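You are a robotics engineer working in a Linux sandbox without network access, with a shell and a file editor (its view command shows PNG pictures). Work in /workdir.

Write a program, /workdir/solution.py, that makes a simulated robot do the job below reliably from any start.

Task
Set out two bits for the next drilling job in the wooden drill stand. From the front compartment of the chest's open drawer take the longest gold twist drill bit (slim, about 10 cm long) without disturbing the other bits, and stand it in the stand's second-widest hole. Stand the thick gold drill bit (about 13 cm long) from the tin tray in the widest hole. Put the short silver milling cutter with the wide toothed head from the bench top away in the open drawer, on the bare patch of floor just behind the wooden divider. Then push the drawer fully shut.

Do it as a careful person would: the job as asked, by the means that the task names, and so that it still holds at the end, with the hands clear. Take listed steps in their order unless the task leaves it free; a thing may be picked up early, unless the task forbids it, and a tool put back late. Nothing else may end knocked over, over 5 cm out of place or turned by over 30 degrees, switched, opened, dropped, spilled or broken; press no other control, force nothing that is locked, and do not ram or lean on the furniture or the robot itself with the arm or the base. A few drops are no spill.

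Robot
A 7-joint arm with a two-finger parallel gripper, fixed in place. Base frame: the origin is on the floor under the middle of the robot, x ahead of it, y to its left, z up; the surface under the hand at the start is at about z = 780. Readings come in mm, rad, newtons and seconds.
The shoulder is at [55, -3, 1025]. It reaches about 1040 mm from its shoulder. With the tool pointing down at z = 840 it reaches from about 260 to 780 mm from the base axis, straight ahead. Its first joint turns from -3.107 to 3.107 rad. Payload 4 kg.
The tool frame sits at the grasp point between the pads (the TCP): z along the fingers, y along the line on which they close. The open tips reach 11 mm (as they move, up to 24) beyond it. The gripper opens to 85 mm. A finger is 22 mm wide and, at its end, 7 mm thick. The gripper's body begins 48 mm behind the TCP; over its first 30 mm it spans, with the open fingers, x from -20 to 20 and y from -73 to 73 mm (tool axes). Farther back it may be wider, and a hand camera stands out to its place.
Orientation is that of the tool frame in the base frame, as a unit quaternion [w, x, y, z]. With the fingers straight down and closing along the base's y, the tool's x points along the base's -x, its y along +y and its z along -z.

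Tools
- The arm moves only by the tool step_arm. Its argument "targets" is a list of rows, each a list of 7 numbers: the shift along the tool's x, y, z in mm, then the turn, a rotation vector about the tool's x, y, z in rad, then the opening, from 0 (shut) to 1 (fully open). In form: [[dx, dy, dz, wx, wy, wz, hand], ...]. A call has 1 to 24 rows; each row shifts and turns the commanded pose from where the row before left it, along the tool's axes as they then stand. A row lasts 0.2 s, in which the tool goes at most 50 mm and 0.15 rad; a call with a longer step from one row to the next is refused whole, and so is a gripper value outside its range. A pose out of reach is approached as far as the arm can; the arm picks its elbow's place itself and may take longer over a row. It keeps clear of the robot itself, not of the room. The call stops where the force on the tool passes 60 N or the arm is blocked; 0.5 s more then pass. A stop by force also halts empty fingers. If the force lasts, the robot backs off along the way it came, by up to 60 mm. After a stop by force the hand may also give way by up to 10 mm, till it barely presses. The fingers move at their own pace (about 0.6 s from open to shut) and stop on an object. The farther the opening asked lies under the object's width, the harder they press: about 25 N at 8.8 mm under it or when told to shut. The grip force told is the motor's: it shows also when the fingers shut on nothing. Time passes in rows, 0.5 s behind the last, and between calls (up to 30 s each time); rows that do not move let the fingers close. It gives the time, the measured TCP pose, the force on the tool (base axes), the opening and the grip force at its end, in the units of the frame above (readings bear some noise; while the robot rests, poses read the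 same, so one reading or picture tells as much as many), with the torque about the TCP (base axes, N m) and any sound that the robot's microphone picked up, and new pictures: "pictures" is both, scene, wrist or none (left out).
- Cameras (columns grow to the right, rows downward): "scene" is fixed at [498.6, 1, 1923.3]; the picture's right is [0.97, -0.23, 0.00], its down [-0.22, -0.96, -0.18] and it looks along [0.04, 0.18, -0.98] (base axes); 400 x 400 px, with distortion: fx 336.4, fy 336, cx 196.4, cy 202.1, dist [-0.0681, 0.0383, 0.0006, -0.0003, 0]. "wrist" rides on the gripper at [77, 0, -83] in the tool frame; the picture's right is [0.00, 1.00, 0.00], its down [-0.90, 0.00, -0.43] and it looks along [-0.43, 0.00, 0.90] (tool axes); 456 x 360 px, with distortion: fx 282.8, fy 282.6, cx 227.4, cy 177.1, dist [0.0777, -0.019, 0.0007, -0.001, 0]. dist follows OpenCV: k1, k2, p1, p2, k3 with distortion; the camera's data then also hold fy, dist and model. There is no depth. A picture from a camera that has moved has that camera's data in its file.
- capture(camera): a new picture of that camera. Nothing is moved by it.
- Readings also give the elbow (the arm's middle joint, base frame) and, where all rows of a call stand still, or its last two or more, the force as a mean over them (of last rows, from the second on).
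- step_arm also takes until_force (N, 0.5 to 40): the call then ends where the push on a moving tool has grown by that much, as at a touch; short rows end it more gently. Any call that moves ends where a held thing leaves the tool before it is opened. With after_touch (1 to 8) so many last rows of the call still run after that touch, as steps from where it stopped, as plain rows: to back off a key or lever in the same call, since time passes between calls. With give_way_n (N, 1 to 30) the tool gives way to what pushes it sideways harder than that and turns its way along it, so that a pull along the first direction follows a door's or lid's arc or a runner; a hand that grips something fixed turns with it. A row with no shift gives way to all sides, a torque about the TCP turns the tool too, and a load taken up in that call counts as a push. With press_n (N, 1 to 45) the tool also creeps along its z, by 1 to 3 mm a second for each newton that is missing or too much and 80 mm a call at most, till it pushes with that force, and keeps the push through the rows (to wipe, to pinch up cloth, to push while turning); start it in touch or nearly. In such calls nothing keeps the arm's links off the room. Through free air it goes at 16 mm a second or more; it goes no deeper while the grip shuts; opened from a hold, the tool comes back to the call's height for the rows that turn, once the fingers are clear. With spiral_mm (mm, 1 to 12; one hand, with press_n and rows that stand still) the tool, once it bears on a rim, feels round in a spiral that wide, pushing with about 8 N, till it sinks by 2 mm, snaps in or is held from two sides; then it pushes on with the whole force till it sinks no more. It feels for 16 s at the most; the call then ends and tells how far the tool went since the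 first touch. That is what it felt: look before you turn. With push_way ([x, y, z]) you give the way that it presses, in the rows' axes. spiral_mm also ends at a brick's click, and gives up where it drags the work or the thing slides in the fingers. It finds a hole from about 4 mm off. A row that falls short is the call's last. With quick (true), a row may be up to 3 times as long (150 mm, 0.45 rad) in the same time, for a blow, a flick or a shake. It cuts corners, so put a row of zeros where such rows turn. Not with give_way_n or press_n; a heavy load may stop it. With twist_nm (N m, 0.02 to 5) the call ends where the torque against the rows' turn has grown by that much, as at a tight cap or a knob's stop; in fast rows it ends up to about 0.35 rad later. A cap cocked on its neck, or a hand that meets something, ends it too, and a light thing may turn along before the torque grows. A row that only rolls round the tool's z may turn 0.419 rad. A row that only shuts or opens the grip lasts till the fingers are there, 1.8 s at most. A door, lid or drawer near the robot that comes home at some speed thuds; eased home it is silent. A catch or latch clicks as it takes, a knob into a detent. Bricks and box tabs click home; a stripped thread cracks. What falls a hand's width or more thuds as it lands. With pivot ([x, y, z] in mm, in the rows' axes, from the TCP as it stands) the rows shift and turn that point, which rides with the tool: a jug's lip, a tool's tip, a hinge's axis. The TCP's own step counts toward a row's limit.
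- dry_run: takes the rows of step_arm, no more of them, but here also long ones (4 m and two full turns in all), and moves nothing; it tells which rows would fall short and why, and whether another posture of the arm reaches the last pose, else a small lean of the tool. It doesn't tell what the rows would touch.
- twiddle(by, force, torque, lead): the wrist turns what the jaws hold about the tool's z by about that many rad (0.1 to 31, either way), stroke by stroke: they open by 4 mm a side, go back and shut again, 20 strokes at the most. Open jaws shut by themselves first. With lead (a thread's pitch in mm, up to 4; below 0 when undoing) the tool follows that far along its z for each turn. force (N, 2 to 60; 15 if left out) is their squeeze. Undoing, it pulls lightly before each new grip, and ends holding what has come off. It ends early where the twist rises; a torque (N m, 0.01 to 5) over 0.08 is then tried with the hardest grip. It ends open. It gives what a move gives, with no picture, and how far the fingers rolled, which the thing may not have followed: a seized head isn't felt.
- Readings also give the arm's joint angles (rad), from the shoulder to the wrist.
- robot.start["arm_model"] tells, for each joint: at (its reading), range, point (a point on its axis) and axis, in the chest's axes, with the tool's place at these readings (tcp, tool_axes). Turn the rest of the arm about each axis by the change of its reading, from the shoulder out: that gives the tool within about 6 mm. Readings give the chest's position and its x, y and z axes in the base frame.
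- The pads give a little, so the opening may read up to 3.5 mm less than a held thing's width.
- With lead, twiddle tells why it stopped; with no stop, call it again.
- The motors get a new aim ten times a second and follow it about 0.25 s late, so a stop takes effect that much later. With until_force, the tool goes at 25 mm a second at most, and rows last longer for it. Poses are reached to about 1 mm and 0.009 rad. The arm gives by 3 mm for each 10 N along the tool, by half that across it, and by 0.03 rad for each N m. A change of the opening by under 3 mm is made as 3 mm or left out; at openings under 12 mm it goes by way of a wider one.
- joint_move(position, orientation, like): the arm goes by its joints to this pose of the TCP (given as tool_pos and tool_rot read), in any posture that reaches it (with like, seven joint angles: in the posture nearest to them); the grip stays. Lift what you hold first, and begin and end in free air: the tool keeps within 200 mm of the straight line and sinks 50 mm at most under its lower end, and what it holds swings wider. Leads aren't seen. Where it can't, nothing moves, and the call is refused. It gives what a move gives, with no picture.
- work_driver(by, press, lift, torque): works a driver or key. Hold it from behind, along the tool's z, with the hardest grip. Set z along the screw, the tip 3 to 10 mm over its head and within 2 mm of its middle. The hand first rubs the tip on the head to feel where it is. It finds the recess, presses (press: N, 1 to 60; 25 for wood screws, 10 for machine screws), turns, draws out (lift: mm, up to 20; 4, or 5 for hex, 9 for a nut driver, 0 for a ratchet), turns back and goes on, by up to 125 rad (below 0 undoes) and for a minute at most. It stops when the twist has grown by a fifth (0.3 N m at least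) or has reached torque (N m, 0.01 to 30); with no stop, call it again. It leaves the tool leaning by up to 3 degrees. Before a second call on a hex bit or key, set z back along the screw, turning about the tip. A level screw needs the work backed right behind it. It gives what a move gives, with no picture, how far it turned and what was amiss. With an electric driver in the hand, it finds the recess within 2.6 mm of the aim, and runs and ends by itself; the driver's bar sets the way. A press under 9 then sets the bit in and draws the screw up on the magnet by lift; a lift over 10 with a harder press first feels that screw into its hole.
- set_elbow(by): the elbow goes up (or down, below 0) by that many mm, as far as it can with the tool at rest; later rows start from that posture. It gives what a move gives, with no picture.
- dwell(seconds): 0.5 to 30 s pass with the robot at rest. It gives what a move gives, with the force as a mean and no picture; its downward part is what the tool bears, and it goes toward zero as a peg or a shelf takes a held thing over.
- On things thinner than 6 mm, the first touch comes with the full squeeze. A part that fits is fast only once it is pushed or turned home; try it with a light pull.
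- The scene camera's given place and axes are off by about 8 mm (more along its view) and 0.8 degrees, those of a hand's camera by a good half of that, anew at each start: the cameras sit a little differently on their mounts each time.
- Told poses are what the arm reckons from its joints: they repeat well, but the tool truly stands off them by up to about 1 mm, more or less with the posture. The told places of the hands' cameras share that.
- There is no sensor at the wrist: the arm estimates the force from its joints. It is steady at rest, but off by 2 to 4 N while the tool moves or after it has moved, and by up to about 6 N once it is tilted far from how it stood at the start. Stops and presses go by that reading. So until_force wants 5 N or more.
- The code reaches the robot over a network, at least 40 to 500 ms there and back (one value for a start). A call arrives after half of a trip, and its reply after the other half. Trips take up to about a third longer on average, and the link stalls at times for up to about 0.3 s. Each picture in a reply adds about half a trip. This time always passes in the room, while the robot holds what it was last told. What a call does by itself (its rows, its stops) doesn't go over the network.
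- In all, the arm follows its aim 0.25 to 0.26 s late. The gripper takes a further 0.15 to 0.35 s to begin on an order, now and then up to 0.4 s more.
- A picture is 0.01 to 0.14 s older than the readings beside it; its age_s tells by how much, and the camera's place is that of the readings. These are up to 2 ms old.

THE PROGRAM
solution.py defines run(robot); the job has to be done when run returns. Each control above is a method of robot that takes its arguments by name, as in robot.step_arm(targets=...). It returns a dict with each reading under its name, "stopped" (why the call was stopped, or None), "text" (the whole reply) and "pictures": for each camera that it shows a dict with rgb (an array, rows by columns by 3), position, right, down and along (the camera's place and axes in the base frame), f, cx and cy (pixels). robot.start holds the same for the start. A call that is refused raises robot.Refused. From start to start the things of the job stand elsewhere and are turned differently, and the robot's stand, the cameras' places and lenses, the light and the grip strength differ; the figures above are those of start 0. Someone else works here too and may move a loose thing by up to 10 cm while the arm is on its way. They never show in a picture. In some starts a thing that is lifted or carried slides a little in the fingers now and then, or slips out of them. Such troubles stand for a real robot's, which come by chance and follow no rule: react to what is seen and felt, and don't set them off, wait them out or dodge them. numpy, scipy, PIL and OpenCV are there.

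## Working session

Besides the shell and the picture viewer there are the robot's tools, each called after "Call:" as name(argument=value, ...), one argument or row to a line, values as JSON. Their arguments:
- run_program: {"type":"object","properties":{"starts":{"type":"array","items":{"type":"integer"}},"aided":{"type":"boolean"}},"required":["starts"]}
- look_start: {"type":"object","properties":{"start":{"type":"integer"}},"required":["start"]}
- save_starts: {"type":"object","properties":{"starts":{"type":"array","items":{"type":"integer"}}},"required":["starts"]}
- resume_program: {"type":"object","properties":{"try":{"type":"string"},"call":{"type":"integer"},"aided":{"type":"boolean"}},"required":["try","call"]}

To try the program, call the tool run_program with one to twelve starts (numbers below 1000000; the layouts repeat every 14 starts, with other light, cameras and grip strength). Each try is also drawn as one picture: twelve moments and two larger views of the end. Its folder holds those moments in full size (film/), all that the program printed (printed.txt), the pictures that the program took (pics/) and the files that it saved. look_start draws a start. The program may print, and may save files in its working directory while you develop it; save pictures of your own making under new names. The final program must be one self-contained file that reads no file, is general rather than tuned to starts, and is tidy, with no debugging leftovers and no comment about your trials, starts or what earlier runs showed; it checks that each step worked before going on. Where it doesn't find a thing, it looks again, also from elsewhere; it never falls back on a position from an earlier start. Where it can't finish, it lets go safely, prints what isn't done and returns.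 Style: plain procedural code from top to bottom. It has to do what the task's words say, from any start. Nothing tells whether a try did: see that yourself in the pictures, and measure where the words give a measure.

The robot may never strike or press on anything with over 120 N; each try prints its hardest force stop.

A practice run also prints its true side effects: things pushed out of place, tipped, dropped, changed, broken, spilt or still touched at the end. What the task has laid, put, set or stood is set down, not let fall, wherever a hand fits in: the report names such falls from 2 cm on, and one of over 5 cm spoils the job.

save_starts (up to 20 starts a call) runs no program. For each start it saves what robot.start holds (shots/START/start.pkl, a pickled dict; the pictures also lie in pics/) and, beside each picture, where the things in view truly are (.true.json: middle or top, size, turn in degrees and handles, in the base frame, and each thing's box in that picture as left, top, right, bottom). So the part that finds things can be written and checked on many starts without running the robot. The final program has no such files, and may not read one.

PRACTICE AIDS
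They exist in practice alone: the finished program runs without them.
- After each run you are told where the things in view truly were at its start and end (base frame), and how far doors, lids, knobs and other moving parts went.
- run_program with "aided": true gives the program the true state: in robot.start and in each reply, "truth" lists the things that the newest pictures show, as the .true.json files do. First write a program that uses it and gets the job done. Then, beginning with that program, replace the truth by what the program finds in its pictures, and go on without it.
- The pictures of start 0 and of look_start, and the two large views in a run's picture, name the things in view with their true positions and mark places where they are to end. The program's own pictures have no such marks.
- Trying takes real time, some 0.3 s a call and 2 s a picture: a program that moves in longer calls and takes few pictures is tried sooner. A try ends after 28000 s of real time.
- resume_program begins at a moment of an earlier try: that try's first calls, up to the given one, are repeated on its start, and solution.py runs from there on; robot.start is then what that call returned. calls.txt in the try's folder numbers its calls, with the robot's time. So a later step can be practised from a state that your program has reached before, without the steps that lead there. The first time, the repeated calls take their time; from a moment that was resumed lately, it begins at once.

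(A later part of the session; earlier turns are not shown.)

Call:
run_program(
  starts=[4200,4201,4202,4203,4204,4205,4206,4207,4210,4211,4212,4213],
  aided=false,
)

```text
start 4200: the program ran to its end; ended at 303 s after 127 calls; force stops 0; side effects: none; picture: runs/042_start4200/film.png
truly, at the start (base frame, mm): 6.8 mm twist drill bit middle [556.0, 261.0, 1015.0], turned -42.0 degrees; 8 mm hole of the drill stand top [402.0, 415.0, 790.0], turned -77.0 degrees; used 10 mm twist drill bit middle [584.0, -112.0, 789.0], turned -84.0 degrees; 10 mm hole of the drill stand top [408.0, 385.0, 790.0], turned -77.0 degrees; T-slot mill middle [337.0, 145.0, 788.0], turned -55.0 degrees; drill drawer middle [639.0, 200.0, 1051.0], slid to 232.0 (shut 0.0, open 285.0)
truly, at the end (base frame, mm): 6.8 mm twist drill bit middle [402.0, 416.0, 837.0], turned -157.0 degrees; 8 mm hole of the drill stand top [403.0, 416.0, 790.0], turned -77.0 degrees; used 10 mm twist drill bit middle [410.0, 387.0, 856.0], turned -82.0 degrees; 10 mm hole of the drill stand top [410.0, 387.0, 790.0], turned -77.0 degrees; drill drawer middle [871.0, 200.0, 1051.0], slid to 0.0 (shut 0.0, open 285.0); hand tool drawer middle [871.0, 200.0, 1198.0], slid to 0.0 (shut 0.0, open 285.0); ear defenders middle [900.0, 200.0, 1346.0], turned -75.0 degrees; odds and ends drawer middle [869.0, 200.0, 874.0], slid to 0.0 (shut 0.0, open 285.0); centre punch middle [600.0, 70.0, 785.0], turned -22.0 degrees; left eye shield middle [754.0, -173.0, 995.0], turned to -0.0 degrees (shut 0.0, open 95.0); digital caliper middle [620.0, 495.0, 784.0], turned -90.0 degrees
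truly, parts that move: drill drawer slides from 0 (shut) to 285 (open) mm: 232 at the start, -0 to 232 on the way, 0 at the end; left eye shield turns from 0 (shut) to 95 (open) degrees: -0 at the start, -0 to -0 on the way, -0 at the end; left tool rest slides from 0 (shut) to 14 (open) mm: 0 at the start, 0 to 0 on the way, 0 at the end; left tool rest knob turns from 0 (shut) to 90 (open) degrees: 0 at the start, 0 to 0 on the way, 0 at the end; 3-7 mm drill case lid turns from 0 (shut) to 150 (open) degrees: -0 at the start, -0 to -0 on the way, -0 at the end; 3-8 mm drill case lid turns from 0 (shut) to 150 (open) degrees: -0 at the start, -0 to -0 on the way, -0 at the end; hand tool drawer slides from 0 (shut) to 285 (open) mm: 0 at the start, 0 to 0 on the way, 0 at the end; odds and ends drawer slides from 0 (shut) to 285 (open) mm: 0 at the start, 0 to 0 on the way, 0 at the end
Done.

start 4201: the program ran to its end; ended at 248 s after 123 calls; force stops 0; side effects: none; picture: runs/042_start4201/film.png
truly, at the start (base frame, mm): 6.8 mm twist drill bit middle [556.0, 311.0, 1015.0], turned -42.0 degrees; 8 mm hole of the drill stand top [380.0, 525.0, 790.0], turned 53.0 degrees; used 10 mm twist drill bit middle [584.0, -62.0, 789.0], turned -84.0 degrees; 10 mm hole of the drill stand top [398.0, 549.0, 790.0], turned 53.0 degrees; T-slot mill middle [371.0, 196.0, 788.0], turned 75.0 degrees; drill drawer back compartment top [672.0, 222.0, 1005.0], turned -90.0 degrees; drill drawer middle [639.0, 250.0, 1051.0], slid to 232.0 (shut 0.0, open 285.0); steel dowel pin middle [543.0, 134.0, 1008.0], turned -3.0 degrees; centre finder middle [547.0, 141.0, 1007.0], turned -7.0 degrees; thread tap middle [556.0, 146.0, 1010.0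], turned -4.0 degrees; spotting drill middle [548.0, 176.0, 1009.0], turned 4.0 degrees; thread tap middle [596.0, 133.0, 1007.0], turned -1.0 degrees; end mill middle [562.0, 165.0, 1007.0], turned 8.0 degrees; countersink middle [598.0, 137.0, 1008.0], turned -1.0 degrees; thread tap middle [594.0, 142.0, 1007.0], turned -2.0 degrees; thread tap middle [593.0, 155.0, 1007.0], turned 9.0 degrees
truly, at the end (base frame, mm): 6.8 mm twist drill bit middle [379.0, 525.0, 837.0], turned 167.0 degrees; 8 mm hole of the drill stand top [381.0, 524.0, 790.0], turned 53.0 degrees; used 10 mm twist drill bit middle [399.0, 548.0, 856.0], turned 57.0 degrees; 10 mm hole of the drill stand top [399.0, 548.0, 790.0], turned 53.0 degrees; drill drawer middle [871.0, 250.0, 1051.0], slid to 0.0 (shut 0.0, open 285.0); hand tool drawer middle [871.0, 250.0, 1198.0], slid to 0.0 (shut 0.0, open 285.0); ear defenders middle [900.0, 250.0, 1346.0], turned -75.0 degrees; odds and ends drawer middle [869.0, 250.0, 874.0], slid to 0.0 (shut 0.0, open 285.0); centre punch middle [600.0, 120.0, 785.0], turned -22.0 degrees; left eye shield middle [754.0, -123.0, 995.0], turned to -0.0 degrees (shut 0.0, open 95.0); digital caliper middle [620.0, 545.0, 784.0], turned -90.0 degrees
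truly, parts that move: drill drawer slides from 0 (shut) to 285 (open) mm: 232 at the start, -0 to 232 on the way, 0 at the end; caliper slider slides from 0 (shut) to 140 (open) mm: 0 at the start, 0 to 0 on the way, 0 at the end; left eye shield turns from 0 (shut) to 95 (open) degrees: -0 at the start, -0 to -0 on the way, -0 at the end; left tool rest slides from 0 (shut) to 14 (open) mm: 0 at the start, 0 to 0 on the way, 0 at the end; left tool rest knob turns from 0 (shut) to 90 (open) degrees: 0 at the start, 0 to 0 on the way, 0 at the end; parts scale tare button slides from 0 (shut) to 2 (open) mm: -0 at the start, -0 to -0 on the way, -0 at the end; hand tool drawer slides from 0 (shut) to 285 (open) mm: 0 at the start, 0 to 0 on the way, 0 at the end; odds and ends drawer slides from 0 (shut) to 285 (open) mm: 0 at the start, 0 to 0 on the way, 0 at the end
Done.

start 4202: the program ran to its end; ended at 301 s after 144 calls; force stops 0; side effects: none; picture: runs/042_start4202/film.png
truly, at the start (base frame, mm): 6.8 mm twist drill bit middle [556.0, 261.0, 1015.0], turned -42.0 degrees; 8 mm hole of the drill stand top [355.0, 482.0, 790.0], turned 128.0 degrees; used 10 mm twist drill bit middle [584.0, -112.0, 789.0], turned -84.0 degrees; 10 mm hole of the drill stand top [336.0, 505.0, 790.0], turned 128.0 degrees; T-slot mill middle [412.0, 132.0, 788.0], turned 137.0 degrees; drill drawer back compartment top [672.0, 172.0, 1005.0], turned -90.0 degrees; drill drawer middle [639.0, 200.0, 1051.0], slid to 232.0 (shut 0.0, open 285.0); spotting drill middle [548.0, 126.0, 1009.0], turned 4.0 degrees; end mill middle [562.0, 115.0, 1007.0], turned 8.0 degrees; thread tap middle [593.0, 105.0, 1007.0], turned 9.0 degrees; centre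 drill middle [599.0, 100.0, 1007.0], turned 5.0 degrees; spotting drill middle [567.0, 137.0, 1009.0], turned -1.0 degrees; thread tap middle [592.0, 115.0, 1007.0], turned 9.0 degrees; countersink middle [598.0, 111.0, 1007.0], turned 9.0 degrees; stub drill bit middle [560.0, 162.0, 1013.0], turned 7.0 degrees; wooden cap middle [618.0, 112.0, 1017.0], turned 34.0 degrees
truly, at the end (base frame, mm): used 10 mm twist drill bit middle [339.0, 512.0, 856.0], turned 129.0 degrees; drill drawer middle [871.0, 200.0, 1051.0], slid to 0.0 (shut 0.0, open 285.0); hand tool drawer middle [871.0, 200.0, 1198.0], slid to 0.0 (shut 0.0, open 285.0); ear defenders middle [900.0, 200.0, 1346.0], turned -75.0 degrees; odds and ends drawer middle [869.0, 200.0, 874.0], slid to 0.0 (shut 0.0, open 285.0); centre punch middle [600.0, 70.0, 785.0], turned -22.0 degrees; left eye shield middle [754.0, -173.0, 995.0], turned to -0.0 degrees (shut 0.0, open 95.0); digital caliper middle [619.0, 495.0, 784.0], turned -90.0 degrees
truly, parts that move: drill drawer slides from 0 (shut) to 285 (open) mm: 232 at the start, -0 to 232 on the way, 0 at the end; caliper slider slides from 0 (shut) to 140 (open) mm: 0 at the start, 0 to 0 on the way, 0 at the end; parts scale tare button slides from 0 (shut) to 2 (open) mm: -0 at the start, -0 to -0 on the way, -0 at the end; left eye shield turns from 0 (shut) to 95 (open) degrees: -0 at the start, -0 to -0 on the way, -0 at the end; left tool rest slides from 0 (shut) to 14 (open) mm: 0 at the start, 0 to 0 on the way, 0 at the end; left tool rest knob turns from 0 (shut) to 90 (open) degrees: 0 at the start, 0 to 0 on the way, 0 at the end; hand tool drawer slides from 0 (shut) to 285 (open) mm: 0 at the start, 0 to 0 on the way, 0 at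 the end; odds and ends drawer slides from 0 (shut) to 285 (open) mm: 0 at the start, 0 to 0 on the way, 0 at the end
A try failed because the drill stand is not to be made out.
Done.

start 4203: the program ran to its end; ended at 319 s after 135 calls; force stops 0; side effects: none; picture: runs/042_start4203/film.png
truly, at the start (base frame, mm): 6.8 mm twist drill bit middle [556.0, 311.0, 1015.0], turned -42.0 degrees; 8 mm hole of the drill stand top [380.0, 470.0, 790.0], turned -90.0 degrees; used 10 mm twist drill bit middle [584.0, -62.0, 789.0], turned -84.0 degrees; 10 mm hole of the drill stand top [380.0, 440.0, 790.0], turned -90.0 degrees; T-slot mill middle [395.0, 179.0, 788.0], turned 60.0 degrees; drill drawer middle [639.0, 250.0, 1051.0], slid to 232.0 (shut 0.0, open 285.0); end mill middle [580.0, 275.0, 1010.0], turned 10.0 degrees; 3.5 mm twist drill bit middle [566.0, 300.0, 1007.0], turned 11.0 degrees; 3.5 mm twist drill bit middle [566.0, 315.0, 1007.0], turned 10.0 degrees; 5.5 mm twist drill bit middle [570.0, 328.0, 1008.0], turned 9.0 degrees; centre drill middle [597.0, 310.0, 1010.0], turned 11.0 degrees; 9 mm twist drill bit middle [573.0, 339.0, 1015.0], turned -22.0 degrees; 5.5 mm twist drill bit middle [569.0, 350.0, 1008.0], turned 4.0 degrees; 4.5 mm twist drill bit middle [568.0, 366.0, 1007.0], turned 1.0 degrees; roughing end mill middle [688.0, 279.0, 1010.0], turned 1.0 degrees; roughing end mill middle [692.0, 300.0, 1010.0], turned 1.0 degrees
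truly, at the end (base frame, mm): 8 mm hole of the drill stand top [382.0, 471.0, 790.0], turned -89.0 degrees; used 10 mm twist drill bit middle [382.0, 441.0, 856.0], turned -85.0 degrees; 10 mm hole of the drill stand top [382.0, 441.0, 790.0], turned -89.0 degrees; drill drawer middle [871.0, 250.0, 1051.0], slid to 0.0 (shut 0.0, open 285.0); hand tool drawer middle [871.0, 250.0, 1198.0], slid to 0.0 (shut 0.0, open 285.0); ear defenders middle [900.0, 250.0, 1346.0], turned -75.0 degrees; odds and ends drawer middle [869.0, 250.0, 874.0], slid to 0.0 (shut 0.0, open 285.0); centre punch middle [600.0, 120.0, 785.0], turned -22.0 degrees; left eye shield middle [754.0, -123.0, 995.0], turned to -0.0 degrees (shut 0.0, open 95.0); digital caliper middle [620.0, 545.0, 784.0], turned -90.0 degrees
truly, parts that move: drill drawer slides from 0 (shut) to 285 (open) mm: 232 at the start, -0 to 232 on the way, 0 at the end; caliper slider slides from 0 (shut) to 140 (open) mm: 0 at the start, 0 to 0 on the way, 0 at the end; left eye shield turns from 0 (shut) to 95 (open) degrees: -0 at the start, -0 to -0 on the way, -0 at the end; left tool rest slides from 0 (shut) to 14 (open) mm: 0 at the start, 0 to 0 on the way, 0 at the end; left tool rest knob turns from 0 (shut) to 90 (open) degrees: 0 at the start, 0 to 0 on the way, 0 at the end; grinder switch turns from -7 (shut) to 7 (open) degrees: -7 at the start, -7 to -7 on the way, -7 at the end; 3-8 mm drill case lid turns from 0 (shut) to 150 (open) degrees: -0 at the start, -0 to -0 on the way, -0 at the end; hand tool drawer slides from 0 (shut) to 285 (open) mm: 0 at the start, 0 to 0 on the way, 0 at the end
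Done.

start 4204: the program ran to its end; ended at 253 s after 123 calls; force stops 0; side effects: none; picture: runs/042_start4204/film.png
truly, at the start (base frame, mm): 6.8 mm twist drill bit middle [556.0, 261.0, 1015.0], turned -42.0 degrees; 8 mm hole of the drill stand top [351.0, 463.0, 790.0], turned 173.0 degrees; used 10 mm twist drill bit middle [584.0, -112.0, 789.0], turned -84.0 degrees; 10 mm hole of the drill stand top [321.0, 467.0, 790.0], turned 173.0 degrees; T-slot mill middle [417.0, 162.0, 788.0], turned -113.0 degrees; drill drawer middle [639.0, 200.0, 1051.0], slid to 232.0 (shut 0.0, open 285.0)
truly, at the end (base frame, mm): 6.8 mm twist drill bit middle [350.0, 470.0, 837.0], turned 167.0 degrees; 8 mm hole of the drill stand top [352.0, 469.0, 790.0], turned 171.0 degrees; used 10 mm twist drill bit middle [322.0, 474.0, 856.0], turned 170.0 degrees; 10 mm hole of the drill stand top [322.0, 474.0, 790.0], turned 171.0 degrees; drill drawer middle [871.0, 200.0, 1051.0], slid to 0.0 (shut 0.0, open 285.0); hand tool drawer middle [871.0, 200.0, 1198.0], slid to 0.0 (shut 0.0, open 285.0); ear defenders middle [900.0, 200.0, 1346.0], turned -75.0 degrees; odds and ends drawer middle [869.0, 200.0, 874.0], slid to 0.0 (shut 0.0, open 285.0); centre punch middle [600.0, 70.0, 785.0], turned -22.0 degrees; left eye shield middle [754.0, -173.0, 995.0], turned to -0.0 degrees (shut 0.0, open 95.0); digital caliper middle [620.0, 495.0, 784.0], turned -90.0 degrees
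truly, parts that move: drill drawer slides from 0 (shut) to 285 (open) mm: 232 at the start, -0 to 232 on the way, 0 at the end; parts scale tare button slides from 0 (shut) to 2 (open) mm: -0 at the start, -0 to -0 on the way, -0 at the end; caliper slider slides from 0 (shut) to 140 (open) mm: 0 at the start, 0 to 0 on the way, 0 at the end; left eye shield turns from 0 (shut) to 95 (open) degrees: -0 at the start, -0 to -0 on the way, -0 at the end; left tool rest slides from 0 (shut) to 14 (open) mm: 0 at the start, 0 to 0 on the way, 0 at the end; left tool rest knob turns from 0 (shut) to 90 (open) degrees: 0 at the start, 0 to 0 on the way, 0 at the end; 3-7 mm drill case lid turns from 0 (shut) to 150 (open) degrees: -0 at the start, -0 to -0 on the way, -0 at the end; 3-8 mm drill case lid turns from 0 (shut) to 150 (open) degrees: -0 at the start, -0 to -0 on the way, -0 at the end
Done.

start 4205: the program ran to its end; ended at 280 s after 125 calls; force stops 0; side effects: none; picture: runs/042_start4205/film.png
truly, at the start (base frame, mm): 8 mm hole of the drill stand top [367.0, 515.0, 790.0], turned 167.0 degrees; used 10 mm twist drill bit middle [584.0, -62.0, 789.0], turned -84.0 degrees; 10 mm hole of the drill stand top [338.0, 521.0, 790.0], turned 167.0 degrees; T-slot mill middle [355.0, 193.0, 788.0], turned -115.0 degrees; drill drawer back compartment top [672.0, 222.0, 1005.0], turned -90.0 degrees; drill drawer middle [639.0, 250.0, 1051.0], slid to 232.0 (shut 0.0, open 285.0); stub drill bit middle [560.0, 212.0, 1013.0], turned 7.0 degrees; centre drill middle [586.0, 196.0, 1008.0], turned 2.0 degrees; wooden cap middle [618.0, 162.0, 1017.0], turned 34.0 degrees; corner rounding mill middle [568.0, 259.0, 1012.0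], turned 11.0 degrees; wooden tube middle [618.0, 228.0, 1016.0], turned 34.0 degrees; end mill middle [580.0, 275.0, 1010.0], turned 10.0 degrees; rusty lathe tool bit middle [697.0, 154.0, 1009.0], turned -3.0 degrees; rusty stub drill bit middle [711.0, 144.0, 1009.0], turned -1.0 degrees; countersink middle [728.0, 161.0, 1009.0], turned -2.0 degrees; rusty twist drill bit middle [738.0, 135.0, 1009.0], turned -1.0 degrees
truly, at the end (base frame, mm): 6.8 mm twist drill bit middle [368.0, 512.0, 837.0], turned -23.0 degrees; 8 mm hole of the drill stand top [366.0, 513.0, 790.0], turned 168.0 degrees; used 10 mm twist drill bit middle [337.0, 519.0, 856.0], turned 168.0 degrees; 10 mm hole of the drill stand top [337.0, 519.0, 790.0], turned 168.0 degrees; drill drawer middle [871.0, 250.0, 1051.0], slid to 0.0 (shut 0.0, open 285.0); hand tool drawer middle [871.0, 250.0, 1198.0], slid to 0.0 (shut 0.0, open 285.0); ear defenders middle [900.0, 250.0, 1346.0], turned -75.0 degrees; odds and ends drawer middle [869.0, 250.0, 874.0], slid to 0.0 (shut 0.0, open 285.0); centre punch middle [600.0, 120.0, 785.0], turned -22.0 degrees; left eye shield middle [754.0, -123.0, 995.0], turned to -0.0 degrees (shut 0.0, open 95.0); digital caliper middle [620.0, 545.0, 784.0], turned -90.0 degrees
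truly, parts that move: drill drawer slides from 0 (shut) to 285 (open) mm: 232 at the start, -0 to 232 on the way, 0 at the end; caliper slider slides from 0 (shut) to 140 (open) mm: 0 at the start, 0 to 0 on the way, 0 at the end; parts scale tare button slides from 0 (shut) to 2 (open) mm: -0 at the start, -0 to -0 on the way, -0 at the end; left eye shield turns from 0 (shut) to 95 (open) degrees: -0 at the start, -0 to -0 on the way, -0 at the end; left tool rest slides from 0 (shut) to 14 (open) mm: 0 at the start, 0 to 0 on the way, 0 at the end; left tool rest knob turns from 0 (shut) to 90 (open) degrees: 0 at the start, 0 to 0 on the way, 0 at the end; grinder switch turns from -7 (shut) to 7 (open) degrees: -7 at the start, -7 to -7 on the way, -7 at the end; hand tool drawer slides from 0 (shut) to 285 (open) mm: 0 at the start, 0 to 0 on the way, 0 at the end
Done.

start 4206: the program ran to its end; ended at 286 s after 124 calls; force stops 0; side effects: none; picture: runs/042_start4206/film.png
truly, at the start (base frame, mm): 6.8 mm twist drill bit middle [556.0, 211.0, 1015.0], turned -42.0 degrees; 8 mm hole of the drill stand top [360.0, 418.0, 790.0], turned 169.0 degrees; used 10 mm twist drill bit middle [584.0, -162.0, 789.0], turned -84.0 degrees; 10 mm hole of the drill stand top [330.0, 423.0, 790.0], turned 169.0 degrees; T-slot mill middle [409.0, 100.0, 788.0], turned 100.0 degrees; drill drawer back compartment top [672.0, 122.0, 1005.0], turned -90.0 degrees; drill drawer middle [639.0, 150.0, 1051.0], slid to 232.0 (shut 0.0, open 285.0); 3.5 mm twist drill bit middle [566.0, 261.0, 1007.0], turned 1.0 degrees; 5 mm twist drill bit middle [567.0, 257.0, 1007.0], turned 1.0 degrees; 3.5 mm twist drill bit middle [566.0, 245.0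, 1007.0], turned 4.0 degrees; 9 mm twist drill bit middle [573.0, 239.0, 1015.0], turned -22.0 degrees; 3 mm twist drill bit middle [555.0, 183.0, 1006.0], turned 11.0 degrees; 5.5 mm twist drill bit middle [569.0, 250.0, 1008.0], turned 4.0 degrees; 5.5 mm twist drill bit middle [568.0, 234.0, 1008.0], turned 9.0 degrees; 3 mm twist drill bit middle [544.0, 145.0, 1009.0], turned 11.0 degrees; 3.5 mm twist drill bit middle [566.0, 215.0, 1007.0], turned 10.0 degrees
truly, at the end (base frame, mm): 8 mm hole of the drill stand top [361.0, 424.0, 790.0], turned 166.0 degrees; used 10 mm twist drill bit middle [331.0, 432.0, 856.0], turned 170.0 degrees; 10 mm hole of the drill stand top [331.0, 432.0, 790.0], turned 166.0 degrees; drill drawer middle [871.0, 150.0, 1051.0], slid to 0.0 (shut 0.0, open 285.0); hand tool drawer middle [871.0, 150.0, 1198.0], slid to 0.0 (shut 0.0, open 285.0); odds and ends drawer middle [869.0, 150.0, 874.0], slid to 0.0 (shut 0.0, open 285.0); centre punch middle [600.0, 20.0, 785.0], turned -22.0 degrees; left eye shield middle [754.0, -223.0, 995.0], turned to -0.0 degrees (shut 0.0, open 95.0); digital caliper middle [620.0, 445.0, 784.0], turned -90.0 degrees
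truly, parts that move: drill drawer slides from 0 (shut) to 285 (open) mm: 232 at the start, -0 to 232 on the way, 0 at the end; parts scale tare button slides from 0 (shut) to 2 (open) mm: -0 at the start, -0 to -0 on the way, -0 at the end; caliper slider slides from 0 (shut) to 140 (open) mm: 0 at the start, 0 to 0 on the way, 0 at the end; left eye shield turns from 0 (shut) to 95 (open) degrees: -0 at the start, -0 to -0 on the way, -0 at the end; left tool rest slides from 0 (shut) to 14 (open) mm: 0 at the start, 0 to 0 on the way, 0 at the end; left tool rest knob turns from 0 (shut) to 90 (open) degrees: 0 at the start, 0 to 0 on the way, 0 at the end; hand tool drawer slides from 0 (shut) to 285 (open) mm: 0 at the start, 0 to 0 on the way, 0 at the end; odds and ends drawer slides from 0 (shut) to 285 (open) mm: 0 at the start, 0 to 0 on the way, 0 at the end
Done.

start 4207: the program ran to its end; ended at 281 s after 124 calls; force stops 0; side effects: none; picture: runs/042_start4207/film.png
truly, at the start (base frame, mm): 8 mm hole of the drill stand top [368.0, 350.0, 790.0], turned -90.0 degrees; used 10 mm twist drill bit middle [584.0, -162.0, 789.0], turned -84.0 degrees; 10 mm hole of the drill stand top [368.0, 320.0, 790.0], turned -90.0 degrees; T-slot mill middle [309.0, 73.0, 788.0], turned 85.0 degrees; drill drawer back compartment top [672.0, 122.0, 1005.0], turned -90.0 degrees; drill drawer middle [639.0, 150.0, 1051.0], slid to 232.0 (shut 0.0, open 285.0); corner rounding mill middle [568.0, 159.0, 1012.0], turned 11.0 degrees; end mill middle [580.0, 175.0, 1010.0], turned 10.0 degrees; wooden tube middle [618.0, 128.0, 1016.0], turned 34.0 degrees; wooden cap middle [618.0, 62.0, 1017.0], turned 34.0 degrees; roughing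 end mill middle [688.0, 179.0, 1010.0], turned 1.0 degrees; roughing end mill middle [692.0, 200.0, 1010.0], turned 1.0 degrees; reamer middle [700.0, 191.0, 1009.0], turned -179.0 degrees; 8 mm twist drill bit middle [731.0, 167.0, 1046.0], turned -71.0 degrees; 3-8 mm drill case middle [752.0, 185.0, 1046.0], turned -71.0 degrees; 5 mm twist drill bit middle [750.0, 189.0, 1045.0], turned -71.0 degrees
truly, at the end (base frame, mm): 6.8 mm twist drill bit middle [372.0, 350.0, 837.0], turned -6.0 degrees; 8 mm hole of the drill stand top [370.0, 350.0, 790.0], turned -90.0 degrees; used 10 mm twist drill bit middle [370.0, 320.0, 856.0], turned -86.0 degrees; 10 mm hole of the drill stand top [370.0, 320.0, 790.0], turned -90.0 degrees; drill drawer middle [871.0, 150.0, 1051.0], slid to 0.0 (shut 0.0, open 285.0); hand tool drawer middle [871.0, 150.0, 1198.0], slid to 0.0 (shut 0.0, open 285.0); ear defenders middle [900.0, 150.0, 1346.0], turned -75.0 degrees; odds and ends drawer middle [869.0, 150.0, 874.0], slid to 0.0 (shut 0.0, open 285.0); centre punch middle [600.0, 20.0, 785.0], turned -22.0 degrees; left eye shield middle [754.0, -223.0, 995.0], turned to -0.0 degrees (shut 0.0, open 95.0); digital caliper middle [620.0, 445.0, 784.0], turned -90.0 degrees
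truly, parts that move: drill drawer slides from 0 (shut) to 285 (open) mm: 232 at the start, -0 to 232 on the way, 0 at the end; caliper slider slides from 0 (shut) to 140 (open) mm: 0 at the start, 0 to 0 on the way, 0 at the end; parts scale tare button slides from 0 (shut) to 2 (open) mm: -0 at the start, -0 to -0 on the way, -0 at the end; left eye shield turns from 0 (shut) to 95 (open) degrees: -0 at the start, -0 to -0 on the way, -0 at the end; left tool rest slides from 0 (shut) to 14 (open) mm: 0 at the start, 0 to 0 on the way, 0 at the end; left tool rest knob turns from 0 (shut) to 90 (open) degrees: 0 at the start, 0 to 0 on the way, 0 at the end; 3-8 mm drill case lid turns from 0 (shut) to 150 (open) degrees: -0 at the start, -0 to -0 on the way, -0 at the end; hand tool drawer slides from 0 (shut) to 285 (open) mm: 0 at the start, 0 to 0 on the way, 0 at the end
Done.

start 4210: the program ran to its end; ended at 279 s after 127 calls; force stops 0; side effects: none; picture: runs/042_start4210/film.png
truly, at the start (base frame, mm): 6.8 mm twist drill bit middle [556.0, 161.0, 1015.0], turned -42.0 degrees; 8 mm hole of the drill stand top [380.0, 320.0, 790.0], turned -90.0 degrees; used 10 mm twist drill bit middle [584.0, -212.0, 789.0], turned -84.0 degrees; 10 mm hole of the drill stand top [380.0, 290.0, 790.0], turned -90.0 degrees; T-slot mill middle [348.0, 51.0, 788.0], turned -97.0 degrees; drill drawer back compartment top [672.0, 72.0, 1005.0], turned -90.0 degrees; drill drawer middle [639.0, 100.0, 1051.0], slid to 232.0 (shut 0.0, open 285.0); steel dowel pin middle [543.0, -15.0, 1008.0], turned -3.0 degrees; centre finder middle [547.0, -9.0, 1007.0], turned -7.0 degrees; thread tap middle [556.0, -4.0, 1010.0], turned -4.0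 degrees; spotting drill middle [548.0, 26.0, 1009.0], turned 4.0 degrees; end mill middle [562.0, 15.0, 1007.0], turned 8.0 degrees; thread tap middle [596.0, -17.0, 1007.0], turned -1.0 degrees; countersink middle [598.0, -12.0, 1008.0], turned -1.0 degrees; thread tap middle [594.0, -8.0, 1007.0], turned -2.0 degrees; spotting drill middle [567.0, 37.0, 1009.0], turned -1.0 degrees
truly, at the end (base frame, mm): 8 mm hole of the drill stand top [379.0, 316.0, 790.0], turned -90.0 degrees; used 10 mm twist drill bit middle [379.0, 286.0, 856.0], turned -85.0 degrees; 10 mm hole of the drill stand top [379.0, 286.0, 790.0], turned -90.0 degrees; drill drawer middle [871.0, 100.0, 1051.0], slid to 0.0 (shut 0.0, open 285.0); hand tool drawer middle [871.0, 100.0, 1198.0], slid to 0.0 (shut 0.0, open 285.0); odds and ends drawer middle [869.0, 100.0, 874.0], slid to 0.0 (shut 0.0, open 285.0); centre punch middle [600.0, -30.0, 785.0], turned -22.0 degrees; left eye shield middle [754.0, -273.0, 995.0], turned to -0.0 degrees (shut 0.0, open 95.0); digital caliper middle [619.0, 395.0, 784.0], turned -90.0 degrees
truly, parts that move: drill drawer slides from 0 (shut) to 285 (open) mm: 232 at the start, -0 to 232 on the way, 0 at the end; parts scale tare button slides from 0 (shut) to 2 (open) mm: -0 at the start, -0 to -0 on the way, -0 at the end; caliper slider slides from 0 (shut) to 140 (open) mm: 0 at the start, 0 to 0 on the way, 0 at the end; left eye shield turns from 0 (shut) to 95 (open) degrees: -0 at the start, -0 to -0 on the way, -0 at the end; left tool rest slides from 0 (shut) to 14 (open) mm: 0 at the start, 0 to 0 on the way, 0 at the end; left tool rest knob turns from 0 (shut) to 90 (open) degrees: 0 at the start, 0 to 0 on the way, 0 at the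 end; hand tool drawer slides from 0 (shut) to 285 (open) mm: 0 at the start, 0 to 0 on the way, 0 at the end; odds and ends drawer slides from 0 (shut) to 285 (open) mm: 0 at the start, 0 to 0 on the way, 0 at the end
Done.

start 4211: the program ran to its end; ended at 919 s after 444 calls; force stops 0; side effects: none; picture: runs/042_start4211/film.png
truly, at the start (base frame, mm): 8 mm hole of the drill stand top [430.0, 370.0, 790.0], turned -90.0 degrees; used 10 mm twist drill bit middle [634.0, -162.0, 789.0], turned -84.0 degrees; 10 mm hole of the drill stand top [430.0, 340.0, 790.0], turned -90.0 degrees; T-slot mill middle [480.0, 85.0, 788.0], turned -121.0 degrees; drill drawer back compartment top [722.0, 122.0, 1005.0], turned -90.0 degrees; drill drawer middle [689.0, 150.0, 1051.0], slid to 232.0 (shut 0.0, open 285.0); stub drill bit middle [610.0, 112.0, 1013.0], turned 7.0 degrees; spotting drill middle [617.0, 87.0, 1009.0], turned -1.0 degrees; thread tap middle [642.0, 65.0, 1007.0], turned 9.0 degrees; countersink middle [648.0, 38.0, 1008.0], turned -1.0 degrees; centre drill middle [636.0, 96.0, 1008.0], turned 2.0 degrees; centre drill middle [649.0, 50.0, 1007.0], turned 5.0 degrees; countersink middle [648.0, 61.0, 1007.0], turned 9.0 degrees; countersink middle [650.0, 75.0, 1007.0], turned 8.0 degrees; corner rounding mill middle [618.0, 159.0, 1012.0], turned 11.0 degrees; wooden cap middle [668.0, 62.0, 1017.0], turned 34.0 degrees
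truly, at the end (base frame, mm): 6.8 mm twist drill bit middle [428.0, -142.0, 783.0], turned 1.0 degrees; 8 mm hole of the drill stand top [430.0, 370.0, 790.0], turned -90.0 degrees; used 10 mm twist drill bit middle [634.0, -162.0, 789.0], turned -84.0 degrees; 10 mm hole of the drill stand top [430.0, 340.0, 790.0], turned -90.0 degrees; T-slot mill middle [480.0, 85.0, 788.0], turned -121.0 degrees; drill drawer back compartment top [722.0, 122.0, 1005.0], turned -90.0 degrees; drill drawer middle [689.0, 150.0, 1051.0], slid to 232.0 (shut 0.0, open 285.0); 5 mm twist drill bit middle [430.0, 430.0, 833.0], turned -142.0 degrees; drill stand middle [430.0, 400.0, 800.0], turned -90.0 degrees; 4 mm twist drill bit middle [430.0, 460.0, 827.0], turned 89.0 degrees; 9 mm twist drill bit middle [622.0, 239.0, 1015.0], turned -20.0 degrees; corner rounding mill middle [618.0, 160.0, 1012.0], turned 11.0 degrees; end mill middle [630.0, 175.0, 1010.0], turned 10.0 degrees; centre drill middle [647.0, 208.0, 1008.0], turned 14.0 degrees; stub drill bit middle [611.0, 114.0, 1012.0], turned 8.0 degrees; spotting drill middle [617.0, 88.0, 1009.0], turned 4.0 degrees
truly, parts that move: drill drawer slides from 0 (shut) to 285 (open) mm: 232 at the start, 232 to 232 on the way, 232 at the end; parts scale tare button slides from 0 (shut) to 2 (open) mm: -0 at the start, -0 to -0 on the way, -0 at the end; caliper slider slides from 0 (shut) to 140 (open) mm: 0 at the start, 0 to 0 on the way, 0 at the end
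A try failed because the hole is not where it was expected.
A try failed because the hole is not where it was expected.
A try failed because the hole is not where it was expected.
A try failed because the hole is not where it was expected.
A try failed because the hole is not where it was expected.
A try failed because the hole is not where it was expected.
A try failed because the hole is not where it was expected.
A try failed because the hole is not where it was expected.
A try failed because the hole is not where it was expected.
A try failed because the hole is not where it was expected.
A try failed because the slim gold bit slipped out.
A try failed because the hole is not where it was expected.
A try failed because the hole is not where it was expected.
A try failed because the hole is not where it was expected.
A try failed because the hole is not where it was expected.
A try failed because the hole is not where it was expected.
A try failed because the hole is not where it was expected.
Stopped because no try with the slim gold bit worked. Not done: stand the slim bit, stand the thick bit, put the cutter away, shut the drawer.

start 4212: the program ran to its end; ended at 268 s after 127 calls; force stops 0; side effects: none; picture: runs/042_start4212/film.png
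truly, at the start (base frame, mm): 6.8 mm twist drill bit middle [606.0, 211.0, 1015.0], turned -42.0 degrees; 8 mm hole of the drill stand top [451.0, 445.0, 790.0], turned 80.0 degrees; used 10 mm twist drill bit middle [634.0, -162.0, 789.0], turned -84.0 degrees; 10 mm hole of the drill stand top [456.0, 475.0, 790.0], turned 80.0 degrees; T-slot mill middle [478.0, 109.0, 788.0], turned 158.0 degrees; drill drawer back compartment top [722.0, 122.0, 1005.0], turned -90.0 degrees; drill drawer middle [689.0, 150.0, 1051.0], slid to 232.0 (shut 0.0, open 285.0); 3 mm twist drill bit middle [594.0, 145.0, 1009.0], turned 11.0 degrees; 4 mm twist drill bit middle [607.0, 136.0, 1010.0], turned 22.0 degrees; 3 mm twist drill bit middle [605.0, 183.0, 1006.0], turned 11.0 degrees; spotting drill middle [598.0, 76.0, 1009.0], turned 4.0 degrees; stub drill bit middle [610.0, 112.0, 1013.0], turned 7.0 degrees; corner rounding mill middle [618.0, 159.0, 1012.0], turned 11.0 degrees; reamer middle [616.0, 128.0, 1008.0], turned 15.0 degrees; 3 mm twist drill bit middle [617.0, 182.0, 1006.0], turned 11.0 degrees; 3.5 mm twist drill bit middle [616.0, 199.0, 1007.0], turned 11.0 degrees
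truly, at the end (base frame, mm): used 10 mm twist drill bit middle [455.0, 474.0, 856.0], turned 85.0 degrees; drill drawer middle [921.0, 150.0, 1051.0], slid to 0.0 (shut 0.0, open 285.0); hand tool drawer middle [921.0, 150.0, 1198.0], slid to 0.0 (shut 0.0, open 285.0); ear defenders middle [950.0, 150.0, 1346.0], turned -75.0 degrees; odds and ends drawer middle [919.0, 150.0, 874.0], slid to 0.0 (shut 0.0, open 285.0); centre punch middle [650.0, 20.0, 785.0], turned -22.0 degrees; left eye shield middle [804.0, -223.0, 995.0], turned to -0.0 degrees (shut 0.0, open 95.0)
truly, parts that move: drill drawer slides from 0 (shut) to 285 (open) mm: 232 at the start, -0 to 232 on the way, 0 at the end; parts scale tare button slides from 0 (shut) to 2 (open) mm: -0 at the start, -0 to -0 on the way, -0 at the end; caliper slider slides from 0 (shut) to 140 (open) mm: 0 at the start, 0 to 0 on the way, 0 at the end; left eye shield turns from 0 (shut) to 95 (open) degrees: -0 at the start, -0 to -0 on the way, -0 at the end; left tool rest slides from 0 (shut) to 14 (open) mm: 0 at the start, 0 to 0 on the way, 0 at the end; left tool rest knob turns from 0 (shut) to 90 (open) degrees: 0 at the start, 0 to 0 on the way, 0 at the end; hand tool drawer slides from 0 (shut) to 285 (open) mm: 0 at the start, 0 to 0 on the way, 0 at the end; odds and ends drawer slides from 0 (shut) to 285 (open) mm: 0 at the start, 0 to 0 on the way, 0 at the end
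Done.

start 4213: the program ran to its end; ended at 287 s after 129 calls; force stops 0; side effects: none; picture: runs/042_start4213/film.png
truly, at the start (base frame, mm): 6.8 mm twist drill bit middle [606.0, 311.0, 1015.0], turned -42.0 degrees; 8 mm hole of the drill stand top [434.0, 515.0, 790.0], turned 63.0 degrees; used 10 mm twist drill bit middle [634.0, -62.0, 789.0], turned -84.0 degrees; 10 mm hole of the drill stand top [447.0, 541.0, 790.0], turned 63.0 degrees; T-slot mill middle [412.0, 208.0, 788.0], turned -23.0 degrees; drill drawer back compartment top [722.0, 222.0, 1005.0], turned -90.0 degrees; drill drawer middle [689.0, 250.0, 1051.0], slid to 232.0 (shut 0.0, open 285.0)
truly, at the end (base frame, mm): 6.8 mm twist drill bit middle [433.0, 511.0, 837.0], turned -57.0 degrees; 8 mm hole of the drill stand top [432.0, 513.0, 790.0], turned 63.0 degrees; used 10 mm twist drill bit middle [446.0, 540.0, 856.0], turned 60.0 degrees; 10 mm hole of the drill stand top [446.0, 540.0, 790.0], turned 63.0 degrees; drill drawer middle [921.0, 250.0, 1051.0], slid to 0.0 (shut 0.0, open 285.0); hand tool drawer middle [921.0, 250.0, 1198.0], slid to 0.0 (shut 0.0, open 285.0); ear defenders middle [950.0, 250.0, 1346.0], turned -75.0 degrees; odds and ends drawer middle [919.0, 250.0, 874.0], slid to 0.0 (shut 0.0, open 285.0); centre punch middle [650.0, 120.0, 785.0], turned -22.0 degrees; left eye shield middle [804.0, -123.0, 995.0], turned to -0.0 degrees (shut 0.0, open 95.0); digital caliper middle [670.0, 545.0, 784.0], turned -90.0 degrees
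truly, parts that move: drill drawer slides from 0 (shut) to 285 (open) mm: 232 at the start, -0 to 232 on the way, 0 at the end; caliper slider slides from 0 (shut) to 140 (open) mm: 0 at the start, 0 to 0 on the way, 0 at the end; parts scale tare button slides from 0 (shut) to 2 (open) mm: -0 at the start, -0 to -0 on the way, -0 at the end; left eye shield turns from 0 (shut) to 95 (open) degrees: -0 at the start, -0 to -0 on the way, -0 at the end; left tool rest slides from 0 (shut) to 14 (open) mm: 0 at the start, 0 to 0 on the way, 0 at the end; hand tool drawer slides from 0 (shut) to 285 (open) mm: 0 at the start, 0 to 0 on the way, 0 at the end; odds and ends drawer slides from 0 (shut) to 285 (open) mm: 0 at the start, 0 to 0 on the way, 0 at the end
Done.
```

```bash
cd /workdir; ls runs/042_start4211 runs/042_start4211/pics | head -120; cat runs/042_start4211/printed.txt
```

```text
runs/042_start4211:
calls.txt
film
film.png
pics
printed.txt
solution.py

runs/042_start4211/pics:
000_scene.json
000_scene.png
000_wrist.json
000_wrist.png
005_wrist.json
005_wrist.png
008_wrist.json
008_wrist.png
012_wrist.json
012_wrist.png
015_wrist.json
015_wrist.png
017_wrist.json
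017_wrist.png
022_wrist.json
022_wrist.png
025_wrist.json
025_wrist.png
027_wrist.json
027_wrist.png
031_wrist.json
031_wrist.png
042_wrist.json
042_wrist.png
047_wrist.json
047_wrist.png
054_wrist.json
054_wrist.png
059_wrist.json
059_wrist.png
068_wrist.json
068_wrist.png
081_wrist.json
081_wrist.png
085_wrist.json
085_wrist.png
089_wrist.json
089_wrist.png
092_wrist.json
092_wrist.png
094_wrist.json
094_wrist.png
098_wrist.json
098_wrist.png
109_wrist.json
109_wrist.png
112_wrist.json
112_wrist.png
118_wrist.json
118_wrist.png
122_wrist.json
122_wrist.png
129_wrist.json
129_wrist.png
140_wrist.json
140_wrist.png
144_wrist.json
144_wrist.png
148_wrist.json
148_wrist.png
150_wrist.json
150_wrist.png
153_wrist.json
153_wrist.png
156_wrist.json
156_wrist.png
166_wrist.json
166_wrist.png
171_wrist.json
171_wrist.png
176_wrist.json
176_wrist.png
181_wrist.json
181_wrist.png
188_wrist.json
188_wrist.png
199_wrist.json
199_wrist.png
202_wrist.json
202_wrist.png
206_wrist.json
206_wrist.png
208_wrist.json
208_wrist.png
211_wrist.json
211_wrist.png
214_wrist.json
214_wrist.png
224_wrist.json
224_wrist.png
228_wrist.json
228_wrist.png
233_wrist.json
233_wrist.png
237_wrist.json
237_wrist.png
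243_wrist.json
243_wrist.png
254_wrist.json
254_wrist.png
257_wrist.json
257_wrist.png
261_wrist.json
261_wrist.png
263_wrist.json
263_wrist.png
265_wrist.json
265_wrist.png
268_wrist.json
268_wrist.png
278_wrist.json
A try failed because the hole is not where it was expected.
A try failed because the hole is not where it was expected.
A try failed because the hole is not where it was expected.
A try failed because the hole is not where it was expected.
A try failed because the hole is not where it was expected.
A try failed because the hole is not where it was expected.
A try failed because the hole is not where it was expected.
A try failed because the hole is not where it was expected.
A try failed because the hole is not where it was expected.
A try failed because the hole is not where it was expected.
A try failed because the slim gold bit slipped out.
A try failed because the hole is not where it was expected.
A try failed because the hole is not where it was expected.
A try failed because the hole is not where it was expected.
A try failed because the hole is not where it was expected.
A try failed because the hole is not where it was expected.
A try failed because the hole is not where it was expected.
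Stopped because no try with the slim gold bit worked. Not done: stand the slim bit, stand the thick bit, put the cutter away, shut the drawer.
```

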